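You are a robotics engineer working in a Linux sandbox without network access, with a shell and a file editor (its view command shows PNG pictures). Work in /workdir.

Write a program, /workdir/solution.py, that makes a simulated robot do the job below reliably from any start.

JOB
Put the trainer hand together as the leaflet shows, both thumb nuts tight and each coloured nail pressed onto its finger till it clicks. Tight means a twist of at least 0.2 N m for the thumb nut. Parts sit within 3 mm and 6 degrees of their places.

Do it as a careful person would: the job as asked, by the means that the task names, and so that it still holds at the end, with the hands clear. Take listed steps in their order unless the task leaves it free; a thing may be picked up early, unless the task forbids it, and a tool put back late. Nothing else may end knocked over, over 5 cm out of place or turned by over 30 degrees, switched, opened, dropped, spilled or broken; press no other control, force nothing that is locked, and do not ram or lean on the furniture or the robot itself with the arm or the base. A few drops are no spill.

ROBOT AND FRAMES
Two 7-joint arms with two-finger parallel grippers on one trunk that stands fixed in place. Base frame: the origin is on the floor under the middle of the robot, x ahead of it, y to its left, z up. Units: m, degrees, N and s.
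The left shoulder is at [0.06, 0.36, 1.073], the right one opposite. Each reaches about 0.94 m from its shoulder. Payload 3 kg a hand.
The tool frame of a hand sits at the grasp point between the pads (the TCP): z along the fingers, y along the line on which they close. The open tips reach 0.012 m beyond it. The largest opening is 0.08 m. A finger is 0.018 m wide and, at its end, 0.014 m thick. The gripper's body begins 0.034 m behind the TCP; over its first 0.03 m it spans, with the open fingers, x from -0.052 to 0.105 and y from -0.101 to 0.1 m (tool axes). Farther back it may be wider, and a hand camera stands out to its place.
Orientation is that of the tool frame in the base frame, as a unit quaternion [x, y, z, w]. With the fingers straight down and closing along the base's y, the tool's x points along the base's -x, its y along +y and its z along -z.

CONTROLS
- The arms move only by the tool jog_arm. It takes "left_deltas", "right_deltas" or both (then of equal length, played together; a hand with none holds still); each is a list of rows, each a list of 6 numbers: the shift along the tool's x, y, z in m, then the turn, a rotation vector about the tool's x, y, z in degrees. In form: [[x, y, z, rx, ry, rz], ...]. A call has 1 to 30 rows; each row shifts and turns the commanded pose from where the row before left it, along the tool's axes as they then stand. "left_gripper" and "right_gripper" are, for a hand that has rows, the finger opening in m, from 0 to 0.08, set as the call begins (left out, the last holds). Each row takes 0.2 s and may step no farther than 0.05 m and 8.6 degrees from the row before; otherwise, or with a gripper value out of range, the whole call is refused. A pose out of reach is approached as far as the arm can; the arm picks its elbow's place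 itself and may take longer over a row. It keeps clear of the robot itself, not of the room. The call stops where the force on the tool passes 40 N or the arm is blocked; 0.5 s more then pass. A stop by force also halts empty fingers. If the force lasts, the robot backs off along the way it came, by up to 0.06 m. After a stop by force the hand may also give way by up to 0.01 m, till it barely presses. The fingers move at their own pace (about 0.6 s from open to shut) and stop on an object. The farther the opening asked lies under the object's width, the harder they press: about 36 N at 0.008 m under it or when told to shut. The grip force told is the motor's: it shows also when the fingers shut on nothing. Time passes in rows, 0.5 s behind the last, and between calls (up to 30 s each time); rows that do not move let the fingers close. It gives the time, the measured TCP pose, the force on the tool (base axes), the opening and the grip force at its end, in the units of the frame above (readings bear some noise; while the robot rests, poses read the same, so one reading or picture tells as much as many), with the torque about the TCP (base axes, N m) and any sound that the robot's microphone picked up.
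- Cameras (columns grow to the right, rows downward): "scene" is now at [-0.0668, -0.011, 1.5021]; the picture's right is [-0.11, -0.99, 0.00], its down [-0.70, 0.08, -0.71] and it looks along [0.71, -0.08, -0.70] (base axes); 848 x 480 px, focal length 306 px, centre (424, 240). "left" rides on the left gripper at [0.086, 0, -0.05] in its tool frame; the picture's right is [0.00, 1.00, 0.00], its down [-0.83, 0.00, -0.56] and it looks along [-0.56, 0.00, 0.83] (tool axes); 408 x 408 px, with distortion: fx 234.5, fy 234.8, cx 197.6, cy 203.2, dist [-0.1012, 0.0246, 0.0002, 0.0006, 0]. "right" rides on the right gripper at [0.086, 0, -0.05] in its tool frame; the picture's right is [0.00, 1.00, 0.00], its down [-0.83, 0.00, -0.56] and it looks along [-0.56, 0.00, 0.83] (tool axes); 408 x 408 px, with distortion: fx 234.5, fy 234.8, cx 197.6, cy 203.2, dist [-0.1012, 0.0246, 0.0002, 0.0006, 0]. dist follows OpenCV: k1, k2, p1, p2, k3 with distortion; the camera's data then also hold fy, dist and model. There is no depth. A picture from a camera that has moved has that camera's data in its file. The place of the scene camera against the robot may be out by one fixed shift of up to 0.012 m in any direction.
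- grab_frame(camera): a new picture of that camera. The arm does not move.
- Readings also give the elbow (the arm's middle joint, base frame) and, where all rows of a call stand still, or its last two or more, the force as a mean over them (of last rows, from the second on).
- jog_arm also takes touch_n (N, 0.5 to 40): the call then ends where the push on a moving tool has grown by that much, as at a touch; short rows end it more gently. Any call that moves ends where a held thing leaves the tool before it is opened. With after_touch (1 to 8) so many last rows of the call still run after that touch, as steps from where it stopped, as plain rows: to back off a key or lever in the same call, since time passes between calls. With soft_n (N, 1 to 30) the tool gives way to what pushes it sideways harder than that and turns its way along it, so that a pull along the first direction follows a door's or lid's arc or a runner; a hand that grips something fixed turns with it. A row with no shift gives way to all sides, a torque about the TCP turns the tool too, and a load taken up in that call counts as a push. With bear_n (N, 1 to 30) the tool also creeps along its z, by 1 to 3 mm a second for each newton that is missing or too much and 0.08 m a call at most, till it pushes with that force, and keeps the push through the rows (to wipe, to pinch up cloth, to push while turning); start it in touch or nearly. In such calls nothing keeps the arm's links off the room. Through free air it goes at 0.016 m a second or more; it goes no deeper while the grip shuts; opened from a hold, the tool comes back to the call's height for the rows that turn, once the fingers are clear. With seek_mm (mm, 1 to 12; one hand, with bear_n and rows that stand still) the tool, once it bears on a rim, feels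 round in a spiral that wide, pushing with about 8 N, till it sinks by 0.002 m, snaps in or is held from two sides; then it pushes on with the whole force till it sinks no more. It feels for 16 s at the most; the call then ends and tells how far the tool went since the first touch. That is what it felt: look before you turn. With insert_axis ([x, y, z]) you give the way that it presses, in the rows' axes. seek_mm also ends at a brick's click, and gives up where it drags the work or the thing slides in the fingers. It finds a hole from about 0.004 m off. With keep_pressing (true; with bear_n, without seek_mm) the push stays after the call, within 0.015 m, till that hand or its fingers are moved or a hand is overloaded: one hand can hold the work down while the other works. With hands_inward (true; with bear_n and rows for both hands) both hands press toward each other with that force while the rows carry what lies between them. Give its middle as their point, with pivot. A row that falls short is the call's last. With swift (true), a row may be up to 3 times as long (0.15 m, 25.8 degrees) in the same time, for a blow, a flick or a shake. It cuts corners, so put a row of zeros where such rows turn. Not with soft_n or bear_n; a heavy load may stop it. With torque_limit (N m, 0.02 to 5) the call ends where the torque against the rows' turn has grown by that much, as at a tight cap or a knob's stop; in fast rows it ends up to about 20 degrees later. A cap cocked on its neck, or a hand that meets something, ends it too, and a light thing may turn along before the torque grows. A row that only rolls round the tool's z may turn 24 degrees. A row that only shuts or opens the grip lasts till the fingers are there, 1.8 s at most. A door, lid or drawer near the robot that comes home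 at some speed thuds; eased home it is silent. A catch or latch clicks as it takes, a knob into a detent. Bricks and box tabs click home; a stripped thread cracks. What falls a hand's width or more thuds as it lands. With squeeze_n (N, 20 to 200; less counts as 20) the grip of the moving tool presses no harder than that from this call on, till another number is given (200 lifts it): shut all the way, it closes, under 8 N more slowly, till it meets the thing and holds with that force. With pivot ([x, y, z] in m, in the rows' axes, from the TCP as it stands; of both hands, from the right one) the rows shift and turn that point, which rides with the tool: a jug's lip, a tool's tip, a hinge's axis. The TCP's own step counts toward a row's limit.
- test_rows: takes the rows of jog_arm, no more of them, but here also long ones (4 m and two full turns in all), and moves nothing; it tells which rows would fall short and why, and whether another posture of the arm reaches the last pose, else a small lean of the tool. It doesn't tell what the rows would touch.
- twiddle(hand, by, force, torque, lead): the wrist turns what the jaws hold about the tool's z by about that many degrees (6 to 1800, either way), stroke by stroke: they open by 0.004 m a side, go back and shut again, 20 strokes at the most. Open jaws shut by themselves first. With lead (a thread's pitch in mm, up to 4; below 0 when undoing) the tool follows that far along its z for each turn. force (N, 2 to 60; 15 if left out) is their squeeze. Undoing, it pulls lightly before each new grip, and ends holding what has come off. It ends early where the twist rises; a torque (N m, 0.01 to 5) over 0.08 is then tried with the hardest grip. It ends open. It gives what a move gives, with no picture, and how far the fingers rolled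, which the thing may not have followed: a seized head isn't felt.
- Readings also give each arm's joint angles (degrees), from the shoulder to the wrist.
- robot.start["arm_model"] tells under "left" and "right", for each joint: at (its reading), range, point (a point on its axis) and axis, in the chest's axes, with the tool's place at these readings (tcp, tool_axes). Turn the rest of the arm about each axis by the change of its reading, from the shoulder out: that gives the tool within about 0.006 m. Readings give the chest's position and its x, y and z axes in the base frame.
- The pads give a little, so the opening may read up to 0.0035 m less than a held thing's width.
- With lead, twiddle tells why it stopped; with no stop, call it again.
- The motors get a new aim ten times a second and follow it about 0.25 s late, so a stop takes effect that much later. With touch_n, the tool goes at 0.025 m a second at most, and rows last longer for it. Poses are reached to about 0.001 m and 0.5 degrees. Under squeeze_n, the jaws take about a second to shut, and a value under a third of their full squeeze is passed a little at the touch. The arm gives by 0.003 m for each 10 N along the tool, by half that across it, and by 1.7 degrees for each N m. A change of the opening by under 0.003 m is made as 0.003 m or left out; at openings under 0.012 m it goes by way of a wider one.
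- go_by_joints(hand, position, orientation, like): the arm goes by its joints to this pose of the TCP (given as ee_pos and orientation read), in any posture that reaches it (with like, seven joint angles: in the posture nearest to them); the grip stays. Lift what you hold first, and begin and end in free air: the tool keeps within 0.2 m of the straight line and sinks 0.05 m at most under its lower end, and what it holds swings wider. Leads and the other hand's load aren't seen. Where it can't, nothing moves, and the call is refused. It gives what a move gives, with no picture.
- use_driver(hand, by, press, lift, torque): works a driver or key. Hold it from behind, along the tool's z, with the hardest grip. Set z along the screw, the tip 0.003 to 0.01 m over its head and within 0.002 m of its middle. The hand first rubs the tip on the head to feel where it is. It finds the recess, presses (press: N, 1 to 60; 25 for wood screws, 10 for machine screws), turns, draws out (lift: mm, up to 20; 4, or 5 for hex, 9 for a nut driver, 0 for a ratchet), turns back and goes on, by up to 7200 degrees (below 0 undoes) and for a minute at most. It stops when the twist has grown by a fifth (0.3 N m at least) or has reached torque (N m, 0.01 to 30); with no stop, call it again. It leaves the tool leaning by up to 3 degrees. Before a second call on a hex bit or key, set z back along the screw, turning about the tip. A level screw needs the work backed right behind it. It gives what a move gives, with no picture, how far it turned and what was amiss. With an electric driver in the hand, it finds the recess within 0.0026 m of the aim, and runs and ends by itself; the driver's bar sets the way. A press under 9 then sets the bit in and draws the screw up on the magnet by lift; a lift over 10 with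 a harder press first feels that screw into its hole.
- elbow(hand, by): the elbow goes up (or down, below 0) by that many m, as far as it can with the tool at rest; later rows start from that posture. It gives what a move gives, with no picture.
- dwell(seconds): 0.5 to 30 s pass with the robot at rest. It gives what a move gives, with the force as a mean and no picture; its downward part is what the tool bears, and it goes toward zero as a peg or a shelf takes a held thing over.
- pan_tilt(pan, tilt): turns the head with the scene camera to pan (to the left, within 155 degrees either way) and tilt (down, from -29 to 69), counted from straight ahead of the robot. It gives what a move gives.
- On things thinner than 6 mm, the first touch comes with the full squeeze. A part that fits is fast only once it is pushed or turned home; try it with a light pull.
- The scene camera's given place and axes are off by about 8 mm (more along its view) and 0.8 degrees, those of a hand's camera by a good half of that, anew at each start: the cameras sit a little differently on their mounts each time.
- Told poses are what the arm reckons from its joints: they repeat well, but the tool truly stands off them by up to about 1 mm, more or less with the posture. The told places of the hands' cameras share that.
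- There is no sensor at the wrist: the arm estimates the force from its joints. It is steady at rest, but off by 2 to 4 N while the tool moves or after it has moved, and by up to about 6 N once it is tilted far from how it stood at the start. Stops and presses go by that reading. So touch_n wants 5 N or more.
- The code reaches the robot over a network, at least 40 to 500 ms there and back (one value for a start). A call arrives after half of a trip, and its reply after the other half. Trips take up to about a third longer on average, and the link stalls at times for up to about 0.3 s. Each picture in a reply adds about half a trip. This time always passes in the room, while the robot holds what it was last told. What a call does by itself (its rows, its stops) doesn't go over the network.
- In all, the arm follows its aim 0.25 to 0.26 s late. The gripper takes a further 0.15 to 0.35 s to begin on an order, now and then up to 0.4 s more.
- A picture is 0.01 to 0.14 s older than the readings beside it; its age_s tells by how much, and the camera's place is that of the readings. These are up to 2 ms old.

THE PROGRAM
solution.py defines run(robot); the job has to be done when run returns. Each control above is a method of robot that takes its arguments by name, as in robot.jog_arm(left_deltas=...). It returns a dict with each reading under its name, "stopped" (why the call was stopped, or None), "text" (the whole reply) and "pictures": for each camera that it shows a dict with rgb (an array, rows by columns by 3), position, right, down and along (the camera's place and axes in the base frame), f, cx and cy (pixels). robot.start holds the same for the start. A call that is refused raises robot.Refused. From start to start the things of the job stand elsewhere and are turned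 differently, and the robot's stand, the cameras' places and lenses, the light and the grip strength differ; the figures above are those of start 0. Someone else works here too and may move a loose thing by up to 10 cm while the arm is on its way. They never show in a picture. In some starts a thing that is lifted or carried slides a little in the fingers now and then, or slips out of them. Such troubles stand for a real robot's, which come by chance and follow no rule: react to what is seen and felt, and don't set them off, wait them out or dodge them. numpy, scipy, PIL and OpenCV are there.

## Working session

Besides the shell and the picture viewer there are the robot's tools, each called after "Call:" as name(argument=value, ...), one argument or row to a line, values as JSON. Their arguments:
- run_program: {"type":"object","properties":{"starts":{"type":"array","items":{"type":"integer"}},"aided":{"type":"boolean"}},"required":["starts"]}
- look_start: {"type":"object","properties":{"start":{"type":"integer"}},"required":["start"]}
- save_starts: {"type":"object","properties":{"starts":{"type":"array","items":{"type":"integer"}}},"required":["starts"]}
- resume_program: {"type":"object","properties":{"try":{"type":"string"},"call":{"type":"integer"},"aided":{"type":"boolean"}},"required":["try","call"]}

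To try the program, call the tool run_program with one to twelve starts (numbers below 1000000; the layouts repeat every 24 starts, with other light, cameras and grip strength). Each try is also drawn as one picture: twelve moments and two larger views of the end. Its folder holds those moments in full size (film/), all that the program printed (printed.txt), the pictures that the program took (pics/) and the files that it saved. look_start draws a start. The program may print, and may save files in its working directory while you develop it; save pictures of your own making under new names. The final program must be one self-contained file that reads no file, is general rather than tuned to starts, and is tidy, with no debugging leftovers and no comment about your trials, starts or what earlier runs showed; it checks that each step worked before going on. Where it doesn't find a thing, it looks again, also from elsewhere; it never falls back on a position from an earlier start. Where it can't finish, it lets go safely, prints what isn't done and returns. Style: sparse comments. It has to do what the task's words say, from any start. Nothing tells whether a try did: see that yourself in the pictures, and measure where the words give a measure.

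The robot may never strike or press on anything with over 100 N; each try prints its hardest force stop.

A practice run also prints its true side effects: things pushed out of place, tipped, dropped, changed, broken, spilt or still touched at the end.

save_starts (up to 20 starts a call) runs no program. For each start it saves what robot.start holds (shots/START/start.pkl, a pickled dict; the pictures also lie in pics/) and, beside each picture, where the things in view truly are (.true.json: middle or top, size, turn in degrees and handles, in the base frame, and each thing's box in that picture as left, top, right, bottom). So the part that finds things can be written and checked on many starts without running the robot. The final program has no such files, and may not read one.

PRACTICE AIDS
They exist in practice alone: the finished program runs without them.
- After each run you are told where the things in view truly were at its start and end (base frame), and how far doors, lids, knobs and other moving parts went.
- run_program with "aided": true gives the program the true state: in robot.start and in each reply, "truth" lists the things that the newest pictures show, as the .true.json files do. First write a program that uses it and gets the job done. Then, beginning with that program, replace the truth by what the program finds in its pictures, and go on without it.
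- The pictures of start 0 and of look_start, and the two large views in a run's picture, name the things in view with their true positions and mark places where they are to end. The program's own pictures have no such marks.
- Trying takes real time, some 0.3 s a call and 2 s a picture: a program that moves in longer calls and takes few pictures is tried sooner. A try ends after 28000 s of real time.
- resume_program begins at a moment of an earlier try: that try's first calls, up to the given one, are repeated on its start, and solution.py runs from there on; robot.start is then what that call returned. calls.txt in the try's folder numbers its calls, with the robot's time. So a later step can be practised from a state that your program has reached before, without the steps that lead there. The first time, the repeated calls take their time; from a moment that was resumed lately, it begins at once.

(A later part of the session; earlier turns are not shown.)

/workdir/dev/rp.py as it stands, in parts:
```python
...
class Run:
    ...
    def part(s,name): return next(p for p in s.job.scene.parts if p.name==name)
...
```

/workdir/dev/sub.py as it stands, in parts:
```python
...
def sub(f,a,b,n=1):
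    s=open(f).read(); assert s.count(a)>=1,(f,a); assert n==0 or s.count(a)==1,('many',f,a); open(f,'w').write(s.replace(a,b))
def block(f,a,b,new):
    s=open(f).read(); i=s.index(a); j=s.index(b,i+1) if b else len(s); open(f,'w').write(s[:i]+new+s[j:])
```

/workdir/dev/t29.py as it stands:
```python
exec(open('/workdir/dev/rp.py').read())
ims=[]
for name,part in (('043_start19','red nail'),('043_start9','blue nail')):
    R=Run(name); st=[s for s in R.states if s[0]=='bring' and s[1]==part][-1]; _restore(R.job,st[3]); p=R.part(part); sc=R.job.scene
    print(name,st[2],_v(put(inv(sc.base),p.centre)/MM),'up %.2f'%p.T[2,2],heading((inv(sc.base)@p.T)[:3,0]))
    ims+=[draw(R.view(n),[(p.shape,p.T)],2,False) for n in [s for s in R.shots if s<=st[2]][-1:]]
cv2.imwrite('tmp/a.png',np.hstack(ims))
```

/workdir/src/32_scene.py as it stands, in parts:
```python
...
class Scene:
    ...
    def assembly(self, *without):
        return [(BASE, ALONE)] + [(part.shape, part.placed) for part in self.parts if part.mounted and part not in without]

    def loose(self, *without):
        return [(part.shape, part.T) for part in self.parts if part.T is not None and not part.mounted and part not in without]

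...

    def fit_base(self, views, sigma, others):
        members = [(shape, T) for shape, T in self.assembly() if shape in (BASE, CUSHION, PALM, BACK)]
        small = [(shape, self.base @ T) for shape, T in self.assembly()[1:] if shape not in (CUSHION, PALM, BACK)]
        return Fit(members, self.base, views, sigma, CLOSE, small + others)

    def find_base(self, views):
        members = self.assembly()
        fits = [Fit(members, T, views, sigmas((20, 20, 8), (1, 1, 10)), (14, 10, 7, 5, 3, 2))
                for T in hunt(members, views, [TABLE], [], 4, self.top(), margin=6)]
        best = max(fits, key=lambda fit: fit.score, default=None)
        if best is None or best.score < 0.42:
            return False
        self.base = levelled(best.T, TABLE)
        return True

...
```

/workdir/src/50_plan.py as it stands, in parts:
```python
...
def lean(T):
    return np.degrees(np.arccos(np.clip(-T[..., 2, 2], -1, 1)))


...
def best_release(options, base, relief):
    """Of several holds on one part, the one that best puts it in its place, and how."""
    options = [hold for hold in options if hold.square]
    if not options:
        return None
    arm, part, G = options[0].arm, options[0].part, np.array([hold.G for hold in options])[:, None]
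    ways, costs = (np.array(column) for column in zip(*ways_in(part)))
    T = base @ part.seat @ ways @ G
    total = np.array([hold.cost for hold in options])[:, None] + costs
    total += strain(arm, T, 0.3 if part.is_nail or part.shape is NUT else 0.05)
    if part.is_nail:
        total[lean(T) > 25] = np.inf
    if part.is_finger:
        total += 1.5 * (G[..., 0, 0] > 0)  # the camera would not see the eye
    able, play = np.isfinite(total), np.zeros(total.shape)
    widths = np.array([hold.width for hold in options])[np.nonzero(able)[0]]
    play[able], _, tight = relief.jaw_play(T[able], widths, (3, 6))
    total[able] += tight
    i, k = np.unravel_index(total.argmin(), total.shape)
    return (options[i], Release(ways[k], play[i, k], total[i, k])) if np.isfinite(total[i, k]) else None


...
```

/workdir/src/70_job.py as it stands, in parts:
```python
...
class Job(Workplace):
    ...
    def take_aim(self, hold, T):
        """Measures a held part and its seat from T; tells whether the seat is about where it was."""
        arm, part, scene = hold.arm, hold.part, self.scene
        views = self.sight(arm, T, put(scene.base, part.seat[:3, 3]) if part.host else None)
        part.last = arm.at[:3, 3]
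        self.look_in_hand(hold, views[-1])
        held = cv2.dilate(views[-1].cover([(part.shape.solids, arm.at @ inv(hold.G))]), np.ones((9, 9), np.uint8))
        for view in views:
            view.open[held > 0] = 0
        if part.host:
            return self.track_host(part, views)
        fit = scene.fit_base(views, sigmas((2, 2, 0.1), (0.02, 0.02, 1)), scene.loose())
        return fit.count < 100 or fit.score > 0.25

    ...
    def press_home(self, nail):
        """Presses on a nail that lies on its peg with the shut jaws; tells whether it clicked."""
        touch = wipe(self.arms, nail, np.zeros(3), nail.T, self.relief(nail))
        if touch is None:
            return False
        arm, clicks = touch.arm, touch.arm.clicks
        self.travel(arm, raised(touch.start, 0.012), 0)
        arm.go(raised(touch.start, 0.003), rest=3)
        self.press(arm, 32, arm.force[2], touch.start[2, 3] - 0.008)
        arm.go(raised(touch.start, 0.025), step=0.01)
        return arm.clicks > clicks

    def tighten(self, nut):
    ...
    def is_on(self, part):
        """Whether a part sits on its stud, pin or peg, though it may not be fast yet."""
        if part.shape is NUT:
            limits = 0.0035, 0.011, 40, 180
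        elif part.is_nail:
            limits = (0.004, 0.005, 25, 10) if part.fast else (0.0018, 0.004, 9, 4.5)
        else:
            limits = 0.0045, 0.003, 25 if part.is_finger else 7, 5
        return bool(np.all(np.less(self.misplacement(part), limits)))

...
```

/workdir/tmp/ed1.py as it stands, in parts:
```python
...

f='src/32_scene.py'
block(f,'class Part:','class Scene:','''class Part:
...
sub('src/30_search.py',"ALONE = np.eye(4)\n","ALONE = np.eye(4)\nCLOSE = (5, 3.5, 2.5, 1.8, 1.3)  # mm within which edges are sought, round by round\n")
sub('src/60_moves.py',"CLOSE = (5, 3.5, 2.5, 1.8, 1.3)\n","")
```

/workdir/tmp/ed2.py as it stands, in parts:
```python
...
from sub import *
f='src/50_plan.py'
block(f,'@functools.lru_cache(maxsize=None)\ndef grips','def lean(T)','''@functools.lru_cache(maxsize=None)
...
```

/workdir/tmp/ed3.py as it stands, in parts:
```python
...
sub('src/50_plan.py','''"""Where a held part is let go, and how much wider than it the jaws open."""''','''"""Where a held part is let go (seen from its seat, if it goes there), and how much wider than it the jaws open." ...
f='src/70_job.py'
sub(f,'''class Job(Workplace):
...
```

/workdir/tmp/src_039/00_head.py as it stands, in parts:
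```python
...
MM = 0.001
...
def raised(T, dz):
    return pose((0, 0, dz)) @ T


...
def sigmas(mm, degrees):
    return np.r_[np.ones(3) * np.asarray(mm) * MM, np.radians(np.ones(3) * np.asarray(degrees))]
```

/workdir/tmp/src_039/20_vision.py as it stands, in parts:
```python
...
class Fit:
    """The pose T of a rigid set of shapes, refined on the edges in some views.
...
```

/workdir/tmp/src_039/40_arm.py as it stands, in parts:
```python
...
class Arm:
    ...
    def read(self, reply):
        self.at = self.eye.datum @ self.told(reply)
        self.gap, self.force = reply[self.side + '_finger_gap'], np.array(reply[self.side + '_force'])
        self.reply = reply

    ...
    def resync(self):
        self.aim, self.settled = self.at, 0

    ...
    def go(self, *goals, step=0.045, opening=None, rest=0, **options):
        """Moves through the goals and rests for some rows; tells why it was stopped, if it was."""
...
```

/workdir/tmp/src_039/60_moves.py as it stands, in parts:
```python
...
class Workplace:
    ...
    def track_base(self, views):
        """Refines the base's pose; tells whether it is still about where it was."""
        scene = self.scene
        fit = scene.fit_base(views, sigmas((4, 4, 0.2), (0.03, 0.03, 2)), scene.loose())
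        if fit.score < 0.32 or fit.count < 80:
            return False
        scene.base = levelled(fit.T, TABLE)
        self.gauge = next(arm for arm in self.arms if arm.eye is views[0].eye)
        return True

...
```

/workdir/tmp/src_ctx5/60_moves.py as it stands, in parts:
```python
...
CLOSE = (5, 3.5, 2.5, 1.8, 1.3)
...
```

```bash
cd /workdir && cat src/12_parts.py; cat dev/t24.py dev/x8.py
```

```text
# ---------------------------------------------------------------- the kit
# Frames: base and plates at the front stud with y toward the wrist, fingers at the eye and nails at the socket
# with x toward the tip; z = 0 is the underside.

STUD_GAP = 56
STUD_TOPS = (69, 74)
CUSHION_Z, PALM_Z, FINGER_Z, BACK_Z, BACK_TOP = 14, 23.7, 33.8, 45, 55.5
PIN_TOP, BED_Z, CUFF_DEPTH, THREAD = 43.2, 10.4, 16.35, 6.5
CRADLE_FROM_TIP, PEG_FROM_TIP, NAIL_FROM_TIP = 18.4, 13.8, 12.6

# The leaflet: pin, heading, length, half width and nail of each finger.
DIGITS = {'thumb': ((-45.9, 3.4), -151, 68, 10.2, 'purple'),
          'little finger': ((33, -32.4), -69, 66, 8.75, 'blue'),
          'middle finger': ((-11, -32.4), -97, 96, 8.75, 'teal'),
          'index finger': ((-33, -32.4), -111, 82, 8.75, 'red'),
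          'ring finger': ((11, -32.4), -83, 82, 8.75, 'yellow')}
ANY_SIDE = (0, 90, 180, -90)


def rod(x, y, radius, z0, z1):
    return prism(circle(radius, (x, y), 12), z0, z1)


def base_shape():
    cradles = []
    for pin, angle, length, half, _ in DIGITS.values():
        T, w = pose((*pin, 0)) @ turn(Z, angle) @ pose((length - CRADLE_FROM_TIP, 0, 0)), half + 3.55
        walls = [(-w, w, 33.7), (-w, 2.35 - w, 40.5), (w - 2.35, w, 40.5)]
        cradles += [put(T, box(-4.6, 4.6, y0, y1, CUSHION_Z, top)) for y0, y1, top in walls]
    studs = [rod(0, y, 2.9, CUSHION_Z, top) for y, top in zip((0, STUD_GAP), STUD_TOPS)]
    return Shape('cradle', cradles, extras=[box(-112, 88, -142, 78, 0, CUSHION_Z)] + studs, rests=(0,))


def board_shape(rails, stands=()):
    extras = [box(-122, 122, y - 2.5, y + 2.5, 8, 15) for y in rails] + [box(x - 4, x + 4, -88, -70, 8, 20) for x in stands]
    return Shape('board', [box(-134, 134, -114.5, 114.5, 0, 8)], extras=extras, rests=(0,))


def plate(height, bevel):
    return [prism(oblong(-26.1, 26.1, 10, 74), 0, height, 7.8, bevel),
            prism([(-26.1, 38), (-54.3, 5), (-38, -39.7), (39.8, -39.7), (43, -2.2), (26.1, 38)], 0, height, 7.8, bevel)]


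def stud_holes(height):
    return [(0, y, z, 3.45, facing) for y in (0, STUD_GAP) for z, facing in ((height, 1), (0, -1))]


def wrist_pinches(z):
    return [(0, y, z, X, 52.2, cost) for y, cost in ((47, 3), (52, 0), (57, 0), (62, 0.6), (68, 4))]


def palm_shape():
    block = [prism(oblong(-25.3, 25.3, 10, 73), 8, 21.2, 3, 1.5),
             prism([(-25.3, 36), (-31.4, 10), (-31.4, -19), (39.1, -19), (39.1, -5), (25.3, 36)], 8, 21.2, 3, 1.5)]
    pins = [rod(*d[0], 2.5, 10, 19.5) for d in DIGITS.values()]
    return Shape('skin', plate(10.2, 2.4) + block, stud_holes(21.2), pins, wrist_pinches(7.5))


def finger_shape(length, half):
    bed = np.vstack([prism(oblong(20, length - 3.5, -half, half), 0, BED_Z, 4.5, 4.4),
                     prism(oblong(20, length, 3.5 - half, half - 3.5), 2.4, BED_Z, 2.6, 2.5)])
    pieces = [prism(circle(7.5), 0, 10.5), box(0, 16, -5.1, 5.1, 0, 10.5), bed,
              prism(oblong(11.7, length - 22, -half, half), -0.2, 14.1, 4.5, 4.4)]
    peg, middle = length - PEG_FROM_TIP, length / 2 - 2
    holes = [(0, 0, 10.5, 3.2, 1), (0, 0, 0, 3.2, -1), (peg, 0, 11.8, 1.9, 1)]
    stations = [(x, abs(x - middle) / 12) for x in middle + np.arange(-28, 29, 7) if 17 < x < length - 14]
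    thick = [(x, cost) for x, cost in stations if x < length - 26]
    pinches = [(x, 0, 7.5, Y, 2 * half, cost) for x, cost in stations] + [(x, 0, 9.6, Y, 2 * half, cost + 3) for x, cost in thick]
    rough = [(x, 0, 7, Z, 14.3, cost) for x, cost in thick]
    rough += [(x, 0, 7, turn(X, angle)[:3, 1], 1.64 * half + 4.8, cost + 4) for x, cost in thick[::2] for angle in (35, -35)]
    rough += [(*put(turn(Z, angle), (-3.5, 0, 6.5)), turn(Z, angle)[:3, 1], 15, 5) for angle in (0, 20, -20)]
    return Shape('skin', pieces, holes, [rod(peg, 0, 1.75, BED_Z, 12.8)], pinches, rough, ANY_SIDE)


def cuff_shape():
    pieces = [box(-29.8, 29.8, -14, 14, 16.35, 20.75), box(-29.8, -27.3, -14, 14, 0, 20.75), box(27.3, 29.8, -14, 14, 0, 20.75)]
    pinches = [(0, 0, 12, X, 59.6, 0), (0, 0, 18.55, Y, 28, 3)]
    return Shape('pink', pieces, [(0, 0, 20.75, 3.6, 1), (0, 0, 16.35, 3.6, -1)], (), pinches, (), ANY_SIDE, (0, 180))


def nut_shape():
    pinches = [(0, 0, 9, turn(Z, angle)[:3, 0], 25.2, 0) for angle in range(0, 180, 15)]
    holes = [(0, 0, 13.5, 3, 1), (0, 0, 13.5, -12.7, 1), (0, 0, 0, 3, -1), (0, 0, 3.8, -12.7, -1)]
    return Shape('brass', [prism(circle(12.85, n=32), 3.8, 13.5)], holes, [rod(0, 0, 7, 0, 3.8)], pinches,
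                 [(0, 0, 7, Z, 14, 1)], (0, 90, 180), range(0, 360, 30))


def nail_shape(colour):
    stations = [(-10.3, 2.8, 3.1), (-9.5, 4.7, 3.5), (-7, 6.9, 4.6), (-2, 7.5, 5.2), (6, 7.6, 5.5),
                (12, 6.9, 5.4), (16, 5.4, 4.4), (18.4, 3.4, 3.8), (20, 0.9, 3.4)]
    section = [(0.83, 0), (1, 0.3), (1, 0.65), (0.88, 0.85), (0.27, 1)]
    corners = [(x, side * half * y, top * z) for x, half, top in stations for y, z in section for side in (1, -1)]
    pinches = [(-8, 0, 1.8, Y, 15, 6), (2, 0, 1.8, Y, 15.2, 0), (12.5, 0, 1.8, Y, 15.2, 6)]
    rough = [(4, 0, 2.75, Z, 5.5, 0), (4.85, 0, 1.8, X, 30.3, 6)]
    return Shape(colour, [corners], [(0, 0, 0, 1.8, -1)], (), pinches, rough, ANY_SIDE)


BASE = base_shape()
BOARDS = [board_shape((12.5, 83)), board_shape((12, 43.5), range(-100, 101, 50))]
CUSHION = Shape('plum', [prism(oblong(-28, 28, -36.3, 73.7), 0, 9.2, 5.7, 3.4)], stud_holes(9.2),
                pinches=[(0, y, 4.6, X, 56, abs(y - 24) / 20) for y in (-20, 0, 20, 24, 28, 32, 36, 56)])
CRADLE = Shape('cradle', [box(-4.6, 4.6, -12.3, 12.3, CUSHION_Z, 40)], pinches=[(0, 0, 25, X, 9.2, 0)])
PROBE = Shape(None, [box(-12, 12, -18, 18, 0, 10)])
PALM = palm_shape()
BACK = Shape('skin', plate(10.05, 3.9), stud_holes(10.05), pinches=wrist_pinches(5))
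CUFF = cuff_shape()
NUT = nut_shape()
FINGERS = {(length, half): finger_shape(length, half) for _, _, length, half, _ in DIGITS.values()}
NAILS = {d[4]: nail_shape(d[4]) for d in DIGITS.values()}
# nail releases: true offset of the held nail from where it was caught
import pickle,sys,glob,numpy as np
rows=[]
for d in sorted(sum([glob.glob(f'/workdir/runs/{a}_start*') for a in sys.argv[1:]],[])):
    rec=pickle.load(open(d+'/rec.pkl','rb'))['rec']
    prod={int(l.split()[0]) for l in open(d+'/trace.txt') if 'poise off' in l}
    for i,(n,k,r) in enumerate(rec):
        if i not in prod: continue
        h='left' if 'left_deltas' in k else 'right'
        if n!='jog_arm' or not .017<k.get(h+'_gripper',0)<.023 or len(k[h+'_deltas'])!=1: continue
        p=rec[i-1][2]
        if not .013<p.get(h+'_finger_gap',0)<.0165: continue
        tcp=np.array(p[h+'_ee_pos'])
        def near(r,key,lim):
            ts=[t for t in r['truth'] if key(t['name']) and np.linalg.norm(t['centre']-tcp)<lim]
            return ts
        a=near(p,lambda s:'trainer nail' in s,.02)
        if not a: continue
        a=a[0]; b=[t for t in r['truth'] if t['name']==a['name']][0]
        fs=[t for t in near(p,lambda s:'finger' in s or s=='trainer thumb',.06) if abs((t['yaw']-a['yaw']+180)%360-180)<5 and t['centre'][2]>.778]
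        if not fs: continue
        f=fs[0]; g=min([t for t in r['truth'] if t['name']==f['name']],key=lambda t:np.linalg.norm(np.subtract(t['centre'],f['centre'])))
        y=np.radians(f['yaw']-90); R=np.array([[np.cos(y),np.sin(y),0],[-np.sin(y),np.cos(y),0],[0,0,1]])
        dy=(b['yaw']-a['yaw']+180)%360-180
        o=R@(np.subtract(a['centre'],b['centre']))*1000; m=R@np.subtract(g['centre'],f['centre'])*1000
        o[1]+=5.7*np.radians(dy); o[:2]+=m[:2]*(1,1.8)
        rows.append((d.split('/')[-1]+'@%d'%i,a['name'].split()[0],h[0],*o,(a['centre'][2]-f['centre'][2])*1000,dy,(a['yaw']-f['yaw']+180)%360-180,b['tilt'],a['tilt']))
A=np.array([r[3:] for r in rows],float); ok=(A[:,6]<3)&(abs(A[:,0])<4)
np.set_printoptions(precision=2,suppress=True)
print(len(rows),'caught',ok.sum(),'along across fall zrel dyaw yaw0 tilt tilt0'); print(A[ok].mean(0),A[ok].std(0))
for key in sorted({r[1] for r in rows})+['l','r']:
    s=np.array([key in r[1:3] for r in rows])&ok
    if s.any(): print(key,s.sum(),A[s].mean(0)[:6],A[s].std(0)[:6])
print('zrel',np.unique(A[:,3].round(),return_counts=True))
for r,o in zip(rows,ok):
    if not o: print(r[:3],np.array(r[3:]))

def _now(arm,shape,near):
    _S.truth=arm.reply['truth']; return _true(shape,near)
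def _catch(j,nail):
    for _ in range(6):
        try:
            j.locate(nail)
            if j.is_on(nail): return True
            j.bring(nail)
        except Trouble as e: j.recover()
    return False
def _drops(j,nail,N,rng,out,modes,box):
    f=nail.host; k=0
    while k<N:
        try:
            if not _catch(j,nail): return
        except Lost: return
        arm=j.active; S=j.scene.base@nail.seat; S=levelled(S,S[2,3]); mid=put(j.scene.base@f.seat,f.shape.centre)
        Gs=[pose((.002,0,.012))@turn(Z,a)@DOWN for a in (0,180)]
        G=min(Gs,key=lambda G:float(strain(arm,S@G)))
        if not arm.reaches(S@G,.002): return
        def state():
            n=_now(arm,nail.shape,mid); t=_now(arm,f.shape,mid)
            if n is None or t is None: return None
            F=_tp(t); N_=inv(F@inv(f.drawn)@nail.drawn)@_tp(n)
            return dict(p=N_[:3,3]/MM,yaw=heading(N_[:3,0]),tilt=n['tilt'],F=F,ny=heading(_tp(n)[:3,0]),fy=heading(F[:3,0]),c=np.array(n['centre']))
        j.travel(arm,raised(S@G,.012),.0212); arm.look(); arm.set_jaws(.0212); s=state()
        while k<N and s is not None:
            k+=1; y0=heading(S[:3,0]); gx,gz,play=rng.choice([2,4.5]),rng.choice([10.3,12]),rng.choice([3.5,6]); G=pose((gx*MM,0,gz*MM),G[:3,:3])
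            arm.go(S@flat(0,0,1.3,wrap(s['ny']-y0))@G,step=.008,opening=.0225); arm.set_jaws(0)
            ref=arm.at@inv(G); s0=state()
            arm.go(raised(arm.aim,.010),step=.005); s1=state()
            mode=modes[rng.integers(len(modes))]; o=rng.uniform(*box)
            R=pose(ref[:3,3])@turn(Z,s1['fy'])
            try: _poise(arm,R@flat(*o,mode or 3)@G)
            except Trouble: pass
            if not mode: j.lower(arm,raised(arm.aim,-.0032),step=.002)
            off=put(inv(R),(arm.at@inv(G))[:3,3])/MM; s2=state()
            arm.set_jaws(.0152+play*MM); s=state()
            jump=s is not None and np.linalg.norm((s['F']-s1['F'])[:2,3])>.0035
            kind='GONE' if s is None or np.linalg.norm(s['p'])>12 else 'JUMP' if jump else 'ok' if s['tilt']<3 and np.linalg.norm(s['p'][:2])<3 and s['p'][2]<2.6 else 'miss'
            out.write('%s %s mode %.1f,%.1f,%.1f,%.1f off %.2f %.2f %.2f %s '%(nail.name.split()[0],kind,mode,gx,gz,play,*off,_S.n)+('' if s is None else 'p %.1f %.1f %.1f tilt %d dyaw %.0f pull %.1f eye %.1f'%(*s['p'],s['tilt'],wrap(s['ny']-s2['ny']),np.linalg.norm((s0['F']-s1['F'])[:2,3])/MM,np.linalg.norm((s['F']-s1['F'])[:2,3])/MM))+'\n'); out.flush()
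            if kind!='ok' or abs(s['yaw'])>12:
                arm.go(raised(arm.aim,.03),step=.02)
                if kind=='JUMP' or s is None or s['c'][2]<.7: return
                if kind=='GONE': nail.T=None; nail.last=s['c']
                break
        if s is None: return
    arm.go(raised(arm.aim,.03),step=.02)

_pressh=Job.press_home; _done=set(); _out=[]
def _ph(j,nail):
    if nail.name in _done: return _pressh(j,nail)
    _done.add(nail.name)
    if not _out: _out.append(open('drops.txt','w'))
    _drops(j,nail,24,np.random.default_rng(_S.n),_out[0],(3.5,4.5,6.0),((-.9,-.9),(1.3,.9)))
    raise Trouble('-')
Job.press_home=_ph
```

```bash
cd /workdir && cp -r src tmp/src_043 && cat > tmp/e1.py <<'EOF'
exec(open('dev/sub.py').read())
sub('src/50_plan.py',"""        total[lean(T) > 25] = np.inf
""","""        total += 0.7 * np.maximum(11.5 - G[..., 2, 3] / MM, 0)  # it drops best from the very tips
        total[lean(T) > 25] = np.inf
""")
sub('src/70_job.py',"""        arm.go(raised(touch.start, 0.025), step=0.01)
        return arm.clicks > clicks""","""        arm.go(raised(touch.start, 0.025), step=0.01)
        arm.resync()
        return arm.clicks > clicks""")
block('src/32_scene.py',"    def fit_base(","    def find_base(","""    def fit_base(self, views, sigma):
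        nails = [part for part in self.parts if part.mounted and part.is_nail]
        others = [(nail.shape, self.base @ nail.placed) for nail in nails] + self.loose()
        return Fit(self.assembly(*nails), self.base, views, sigma, CLOSE, others)

""")
sub('src/60_moves.py',"scene.fit_base(views, sigmas((4, 4, 0.2), (0.03, 0.03, 2)), scene.loose())","scene.fit_base(views, sigmas((4, 4, 0.2), (0.03, 0.03, 2)))")
sub('src/60_moves.py',"fit.score < 0.32 or","fit.score < 0.36 or")
sub('src/70_job.py',"scene.fit_base(views, sigmas((2, 2, 0.1), (0.02, 0.02, 1)), scene.loose())","scene.fit_base(views, sigmas((2, 2, 0.1), (0.02, 0.02, 1)))")
sub('src/70_job.py',"limits = 0.0035, 0.011, 40, 180","limits = 0.0048, 0.011, 40, 180")
EOF
python3 tmp/e1.py; cat src/20_vision.py; python3 dev/t29.py
```

```text
# ---------------------------------------------------------------- pictures

# Direction (degrees), tolerance, least and greatest strength of (log R/G, log B/G).
COLOURS = {
    'skin': (-41, 19, 0.15, 0.62), 'brass': (-76, 16, 0.28, 9), 'cradle': (41, 22, 0.12, 0.42),
    'plum': (29, 16, 0.30, 9), 'pink': (31, 16, 0.33, 9), 'board': (135, 50, 0.045, 0.35),
    'purple': (63, 15, 0.42, 9), 'blue': (115, 20, 0.40, 9), 'red': (8, 14, 0.50, 9),
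    'teal': (178, 24, 0.35, 9), 'yellow': (-84, 13, 0.45, 9)}


def likeness(rgb, colour):
    angle, spread, least, most = COLOURS[colour]
    q = np.log(np.maximum(rgb, 0) + 5)
    u, v = q[..., 0] - q[..., 1], q[..., 2] - q[..., 1]
    strength = np.hypot(u, v)
    off = np.abs(wrap(np.degrees(np.arctan2(v, u)) - angle))
    terms = [(spread - off) / (0.6 * spread), (strength - least) / (0.6 * least), (most - strength) / (0.3 * most)]
    return np.clip(0.5 + np.min(terms, 0), 0, 1)


def look_alike(a, b):
    (angle_a, _, least_a, most_a), (angle_b, _, least_b, most_b) = COLOURS[a], COLOURS[b]
    return abs(angle_a - angle_b) < 25 and max(least_a, least_b) < min(most_a, most_b)


def tint(rgb, colour):
    if colour == 'board':
        return -rgb.mean(-1) / 2
    a = np.radians(COLOURS[colour][0])
    return np.cos(a) * (rgb[..., 0] - rgb[..., 1]) + np.sin(a) * (rgb[..., 2] - rgb[..., 1])


def sample(image, uv):
    uv = np.asarray(uv, np.float32)
    flat = uv.reshape(-1, uv.shape[-2], 2)
    out = cv2.remap(image, flat, None, cv2.INTER_LINEAR, borderMode=cv2.BORDER_REPLICATE)
    return out.reshape(uv.shape[:-1] + image.shape[2:])


def jaws(gap):
    """Convex pieces of the two gripper fingers in the tool frame."""
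    g = gap / MM / 2
    parts = [box(-9.5, 9.5, g, g + 15, -5, 12.5),
             np.vstack([box(-10, 10, g + 8, g + 16, -5, -5), box(-11, 11, g + 17, g + 26, -22, -22)]),
             box(-11, 11, g + 11, g + 27, -40, -21)]
    return [p * MM * (1, side, 1) for p in parts for side in (1, -1)]


def camera_pose(picture):
    axes = np.stack([picture[k] for k in ('right', 'down', 'along')], 1)
    return pose(picture['position'], Rotation.from_matrix(axes).as_matrix())


class Eye:
    """What has been learnt about one hand and its camera."""

    def __init__(self, on_tool):
        self.on_tool = on_tool
        self.mount, self.datum = np.eye(4), np.eye(4)
        self.white = np.ones(3, np.float32)


class View:
    def __init__(self, eye, picture, gap):
        self.eye, self.gap, self.raw = eye, gap, picture['rgb']
        self.told = camera_pose(picture)
        self.focal = np.array([picture['f'], picture.get('fy', picture['f'])])
        self.middle = np.array([picture['cx'], picture['cy']])
        self.dist = np.array(picture.get('dist', np.zeros(5)), float)
        self.size = np.array(self.raw.shape[1::-1])
        self.refresh()

    def refresh(self):
        self.rgb = self.raw.astype(np.float32) / self.eye.white
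        self.maps = {}
        hidden = np.zeros(self.raw.shape[:2], np.uint8)
        body = box(-25, 22, -100, 100, -50, -35) * MM
        to_camera = inv(self.eye.on_tool @ self.eye.mount)
        for piece in jaws(self.gap) + [body]:
            cv2.fillPoly(hidden, [self.polygon(put(to_camera, piece))], 1)
        hidden = cv2.dilate(hidden, np.ones((5, 5), np.uint8))
        hidden[:3], hidden[-3:], hidden[:, :3], hidden[:, -3:] = 1, 1, 1, 1
        self.open = 1 - hidden.astype(np.float32)

    @property
    def camera(self):
        return self.eye.datum @ self.told @ self.eye.mount

    def pixels(self, P):
        p = P[..., :2] / np.maximum(P[..., 2:], 1e-3)
        x, y = p[..., 0], p[..., 1]
        k1, k2, p1, p2, k3 = self.dist
        r = np.minimum(x * x + y * y, 3.0)
        bent = np.stack([x * k + 2 * p1 * x * y + p2 * (r + 2 * x * x),
                         y * k + p1 * (r + 2 * y * y) + 2 * p2 * x * y], -1)
        return np.clip(bent * self.focal + self.middle, -5000, 5000)

    def project(self, points):
        return self.pixels(put(inv(self.camera), points))

    def polygon(self, P, scale=1):
        ring = P[hull(P)]
        t = np.linspace(0, 1, 6, endpoint=False)[:, None]
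        dense = ring[:, None] * (1 - t) + np.roll(ring, -1, 0)[:, None] * t
        return np.round(self.pixels(dense.reshape(-1, 3)) * scale).astype(np.int32)

    def on_plane(self, uv, z):
        K = np.array([[self.focal[0], 0, self.middle[0]], [0, self.focal[1], self.middle[1]], [0, 0, 1]])
        n = cv2.undistortPoints(np.asarray(uv, float).reshape(-1, 1, 2), K, self.dist).reshape(-1, 2)
        C = self.camera
        rays = np.c_[n, np.ones(len(n))] @ C[:3, :3].T
        return C[:3, 3] + rays * ((z - C[2, 3]) / np.minimum(rays[:, 2], -1e-3))[:, None]

    def shows(self, colour):
        if colour not in self.maps:
            self.maps[colour] = likeness(cv2.GaussianBlur(self.rgb, (0, 0), 0.8), colour).astype(np.float32)
        return self.maps[colour]

    def plan(self, image, xs, ys, z):
        """The image as it falls on a level plane, and where that is in sight."""
        grid = np.stack(np.meshgrid(xs, ys, [z], indexing='ij'), -1)[:, :, 0]
        return sample(image, self.project(grid)), self.sees(grid)

    def sees(self, points):
        P = put(inv(self.camera), points)
        return (sample(self.open, self.pixels(P)) > 0.9) & (P[..., 2] > 0.02)

    def cover(self, things):
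        mask = np.zeros(self.raw.shape[:2], np.uint8)
        for solids, T in things:
            M = inv(self.camera) @ T
            for solid in solids:
                P = put(M, solid.corners)
                if P[:, 2].min() > 0.02:
                    cv2.fillPoly(mask, [self.polygon(P, 8)], 1, shift=3)
        return mask


def hull(P):
    flat = (P[:, :2] / np.maximum(P[:, 2:], 1e-3)).astype(np.float32)
    return cv2.convexHull(flat, returnPoints=False)[:, 0]


def outline(view, shape, M, spacing=2.5):
    """Points of the shape on its silhouette and hole rims, with the direction along the edge."""
    polygons, found = [], []
    for solid in shape.pieces:
        piece = solid.corners
        P = put(M, piece)
        if P[:, 2].min() < 0.004:
            continue
        order = hull(P)
        ring = piece[order]
        flat = P[order, :2] / P[order, 2:] * view.focal
        edge = np.roll(flat, -1, 0) - flat
        length = np.maximum(np.linalg.norm(edge, axis=1), 1e-9)
        start = np.r_[0, np.cumsum(length)]
        s = np.arange(0.5, start[-1], max(spacing, start[-1] / 400))
        i = np.searchsorted(start, s) - 1
        t = ((s - start[i]) / length[i])[:, None]
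        along = np.roll(ring, -1, 0) - ring
        normal = np.c_[edge[:, 1], -edge[:, 0]] / length[:, None]
        polygons.append((normal, (normal * flat).sum(1)))
        found.append((ring[i] + t * along[i], along[i], flat[i] + t * edge[i] + 1.2 * normal[i]))
    points, tangents, rims = [np.zeros((0, 3))], [np.zeros((0, 3))], [np.zeros(0, bool)]
    for k, (p, along, outside) in enumerate(found):
        free = np.ones(len(p), bool)
        for j, (normal, offset) in enumerate(polygons):
            if j != k:
                free &= (outside @ normal.T - offset).max(1) > 0
        points.append(p[free])
        tangents.append(along[free])
        rims.append(np.zeros(free.sum(), bool))
    lens = inv(M)[:3, 3]
    for centre, radius, facing in shape.holes:
        if facing * unit(lens - centre)[2] > 0.35 and put(M, centre)[2] > 0.02:
            ring = np.c_[circle(1, n=20), np.zeros(20)]
            points.append(centre + radius * ring)
            tangents.append(facing * np.cross(Z, ring))
            rims.append(np.ones(20, bool))
    return np.vstack(points), np.vstack(tangents), np.concatenate(rims)


def masked(P, rim, colour, others):
    """Which points (camera frame) lie behind other things, or before things of the same colour."""
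    hidden = np.zeros(len(P), bool)
    depth = np.linalg.norm(P, axis=1)
    rays = P / depth[:, None]
    for shape, M in others:
        lens = inv(M)[:3, 3]
        for solid in shape.solids:
            centre = put(M, solid.centre)
            near = np.flatnonzero(~hidden & (centre @ centre - (rays @ centre) ** 2 < (solid.radius + 0.002) ** 2))
            if len(near):
                alike = shape.colour == colour and solid in shape.pieces
                enter, leave = solid.pierce(lens, rays[near] @ M[:3, :3], 1.2 * MM * alike)
                behind = enter < depth[near] - (5 if alike else 2) * MM
                hidden[near] = (enter < leave) & (leave > 0) & (behind | (alike & ~rim[near]))
    return hidden


def edges(view, shape, M, reach, others):
    """Looks across the predicted outline for the real edge; M takes the shape into the camera frame."""
    points, tangents, rim = outline(view, shape, M)
    P = put(M, points)
    if not len(P):
        return None
    keep = (sample(view.open, view.pixels(P)) > 0.9) & (P[:, 2] > 0.02)
    keep[keep] = ~masked(P[keep], rim[keep], shape.colour, others)
    if not keep.any():
        return None
    points, tangents, rim, P = (a[keep] for a in (points, tangents, rim, P))
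    uv, per_mm = view.pixels(P), view.focal[0] * MM / P[:, 2]
    tangents = tangents / np.maximum(np.linalg.norm(tangents, axis=1), 1e-12)[:, None]
    along = view.pixels(P + 1e-5 * tangents @ M[:3, :3].T) - uv
    normal = np.c_[along[:, 1], -along[:, 0]] / np.maximum(np.linalg.norm(along, axis=1), 1e-12)[:, None]
    span = np.clip(reach * per_mm, 2, 30)[:, None]
    s = np.arange(-np.ceil(span.max()) - 4, np.ceil(span.max()) + 4.01, 0.5)
    line = uv[:, None] + s[:, None] * normal[:, None]
    rgb = sample(view.rgb, line)
    like = ndimage.uniform_filter1d(sample(view.shows(shape.colour), line), 3, 1)
    inner, outer = np.roll(like, 5, 1), np.roll(like, -5, 1)
    light = ndimage.uniform_filter1d(rgb.mean(2), 9, 1) + 15
    slope = -ndimage.gaussian_filter1d(tint(rgb, shape.colour), 1.6, 1, order=1)
    weight = inner * (1 - outer)
    if rim.any():
        slope[rim] = ndimage.gaussian_filter1d(tint(rgb[rim], shape.colour) + rgb[rim].mean(2) / 2, 1.4, 1, order=1) * -1
        weight[rim] = inner[rim] * (np.abs(s) <= np.maximum(2.5 * per_mm[rim, None], 2))
    peak = (slope >= np.roll(slope, 1, 1)) & (slope > np.roll(slope, -1, 1)) & (np.abs(s) <= span)
    peak &= (weight > 0.3) & (slope > np.where(rim, 0.03, 0.008)[:, None] * light)
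    peak &= sample(view.open, line) > 0.9
    merit = peak * np.sqrt(np.abs(slope)) * weight / (1 + (s / (0.8 * span)) ** 2)
    k = np.clip(merit.argmax(1), 1, len(s) - 2)
    i = np.arange(len(k))
    a, b, c = slope[i, k - 1], slope[i, k], slope[i, k + 1]
    shift = s[k] + 0.25 * np.clip((a - c) / np.minimum(a - 2 * b + c, -1e-9), -1, 1)
    hit = merit[i, k] > 0
    return dict(count=len(hit), points=points[hit], normal=normal[hit], rim=rim[hit], span=span[hit, 0],
                grain=np.maximum(0.8, 0.4 * per_mm[hit]), target=(uv + shift[:, None] * normal)[hit])


def misfit(view, M, seen):
    """Edge distances in pixels, and their derivatives by the shape's pose and by the camera's."""
    p, n = seen['points'], seen['normal']
    P = put(M, p)
    uv = view.pixels(P + 1e-6 * np.eye(4, 3)[:, None])
    g = ((uv[:3] - uv[3]) * n).sum(2).T / 1e-6
    local = g @ M[:3, :3]
    return ((uv[3] - seen['target']) * n).sum(1), np.c_[local, np.cross(p, local)], -np.c_[g, np.cross(P, g)]


class Fit:
    """The pose T of a rigid set of shapes, refined on the edges in some views.

    sigma ties it to the pose given, about the pivot. A held set is fitted in the tool frame; with mounts, the cameras are fitted too.
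    score is the share of the outline in sight that was found, count the number of its points, holes the rims found.
    """

    def __init__(self, members, T, views, sigma, reaches, others=(), pivot=None, held=False, mounts=False):
        self.shape, prior = members[0][0], T
        C = pose(self.shape.centre if pivot is None else pivot)
        eyes = list({id(v.eye): v.eye for v in views}.values()) if mounts else []
        slack = np.zeros((len(views), 6))
        loose = sigmas(0.35, 0.07) * (1 if len(views) > 1 and not held else 0.01)
        ties = 1 / np.concatenate([sigma] + [loose] * len(views) + [sigmas(7, 0.8)] * len(eyes)) ** 2

        def lens(k):
            eye = views[k].eye
            return inv(eye.on_tool @ eye.mount if held else views[k].camera @ exp(slack[k]))

        for reach in reaches:
            seen = []
            for k, view in enumerate(views):
                L = lens(k)
                around = [(s, (inv(view.camera) if held else L) @ P) for s, P in others]
                for i, (shape, offset) in enumerate(members):
                    rest = [(s, L @ T @ P) for j, (s, P) in enumerate(members) if j != i]
                    found = edges(view, shape, L @ T @ offset, reach, around + rest)
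                    if found:
                        found['points'] = put(offset, found['points'])
                        seen.append((k, found))
            for width in (1.2, 0.7, 0.5):
                state = np.concatenate([log(inv(prior @ C) @ T @ C), slack.ravel()] + [log(e.mount) for e in eyes])
                H, g = np.diag(ties), ties * state
                for k, found in seen:
                    r, by_pose, by_camera = misfit(views[k], lens(k) @ T, found)
                    by_pose[:, 3:] -= np.cross(C[:3, 3], by_pose[:, :3])
                    blocks = [0, 1 + k] + ([1 + len(views) + eyes.index(views[k].eye)] if mounts else [])
                    J = np.hstack([by_pose] + [by_camera] * (len(blocks) - 1) + [r[:, None]])
                    w = np.where(found['rim'], 1.2, 0.6) / (found['grain'] * (1 + (r / (width * found['span'])) ** 2)) ** 2
                    bleed = J.T @ (w * ~found['rim'])
                    N = J.T @ (J * w[:, None]) - np.outer(bleed, bleed) / (w @ ~found['rim'] + 1 / 0.3 ** 2)
                    index = (6 * np.array(blocks)[:, None] + np.arange(6)).ravel()
                    H[np.ix_(index, index)] += N[:-1, :-1]
                    g[index] += N[:-1, -1]
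                d = -np.linalg.solve(H, g).reshape(-1, 6)
                T = T @ C @ exp(d[0]) @ inv(C)
                slack += d[1:1 + len(views)]
                for eye, change in zip(eyes, d[1 + len(views):]):
                    eye.mount = eye.mount @ exp(change)
        self.T, self.count = T, sum(found['count'] for _, found in seen)
        close = [np.exp(-0.5 * (misfit(views[k], lens(k) @ T, found)[0] / found['grain']) ** 2) for k, found in seen]
        self.score = sum(c.sum() for c in close) / max(self.count, 30)
        self.holes = sum(c[found['rim']].sum() for c, (_, found) in zip(close, seen)) / 20 / len(views)
043_start19 1454 (-59.0,-114.0,17.5) up -1.00 -76.46352354116388
043_start9 1762 (42.4,-108.5,17.7) up -1.00 -129.108388486124
```

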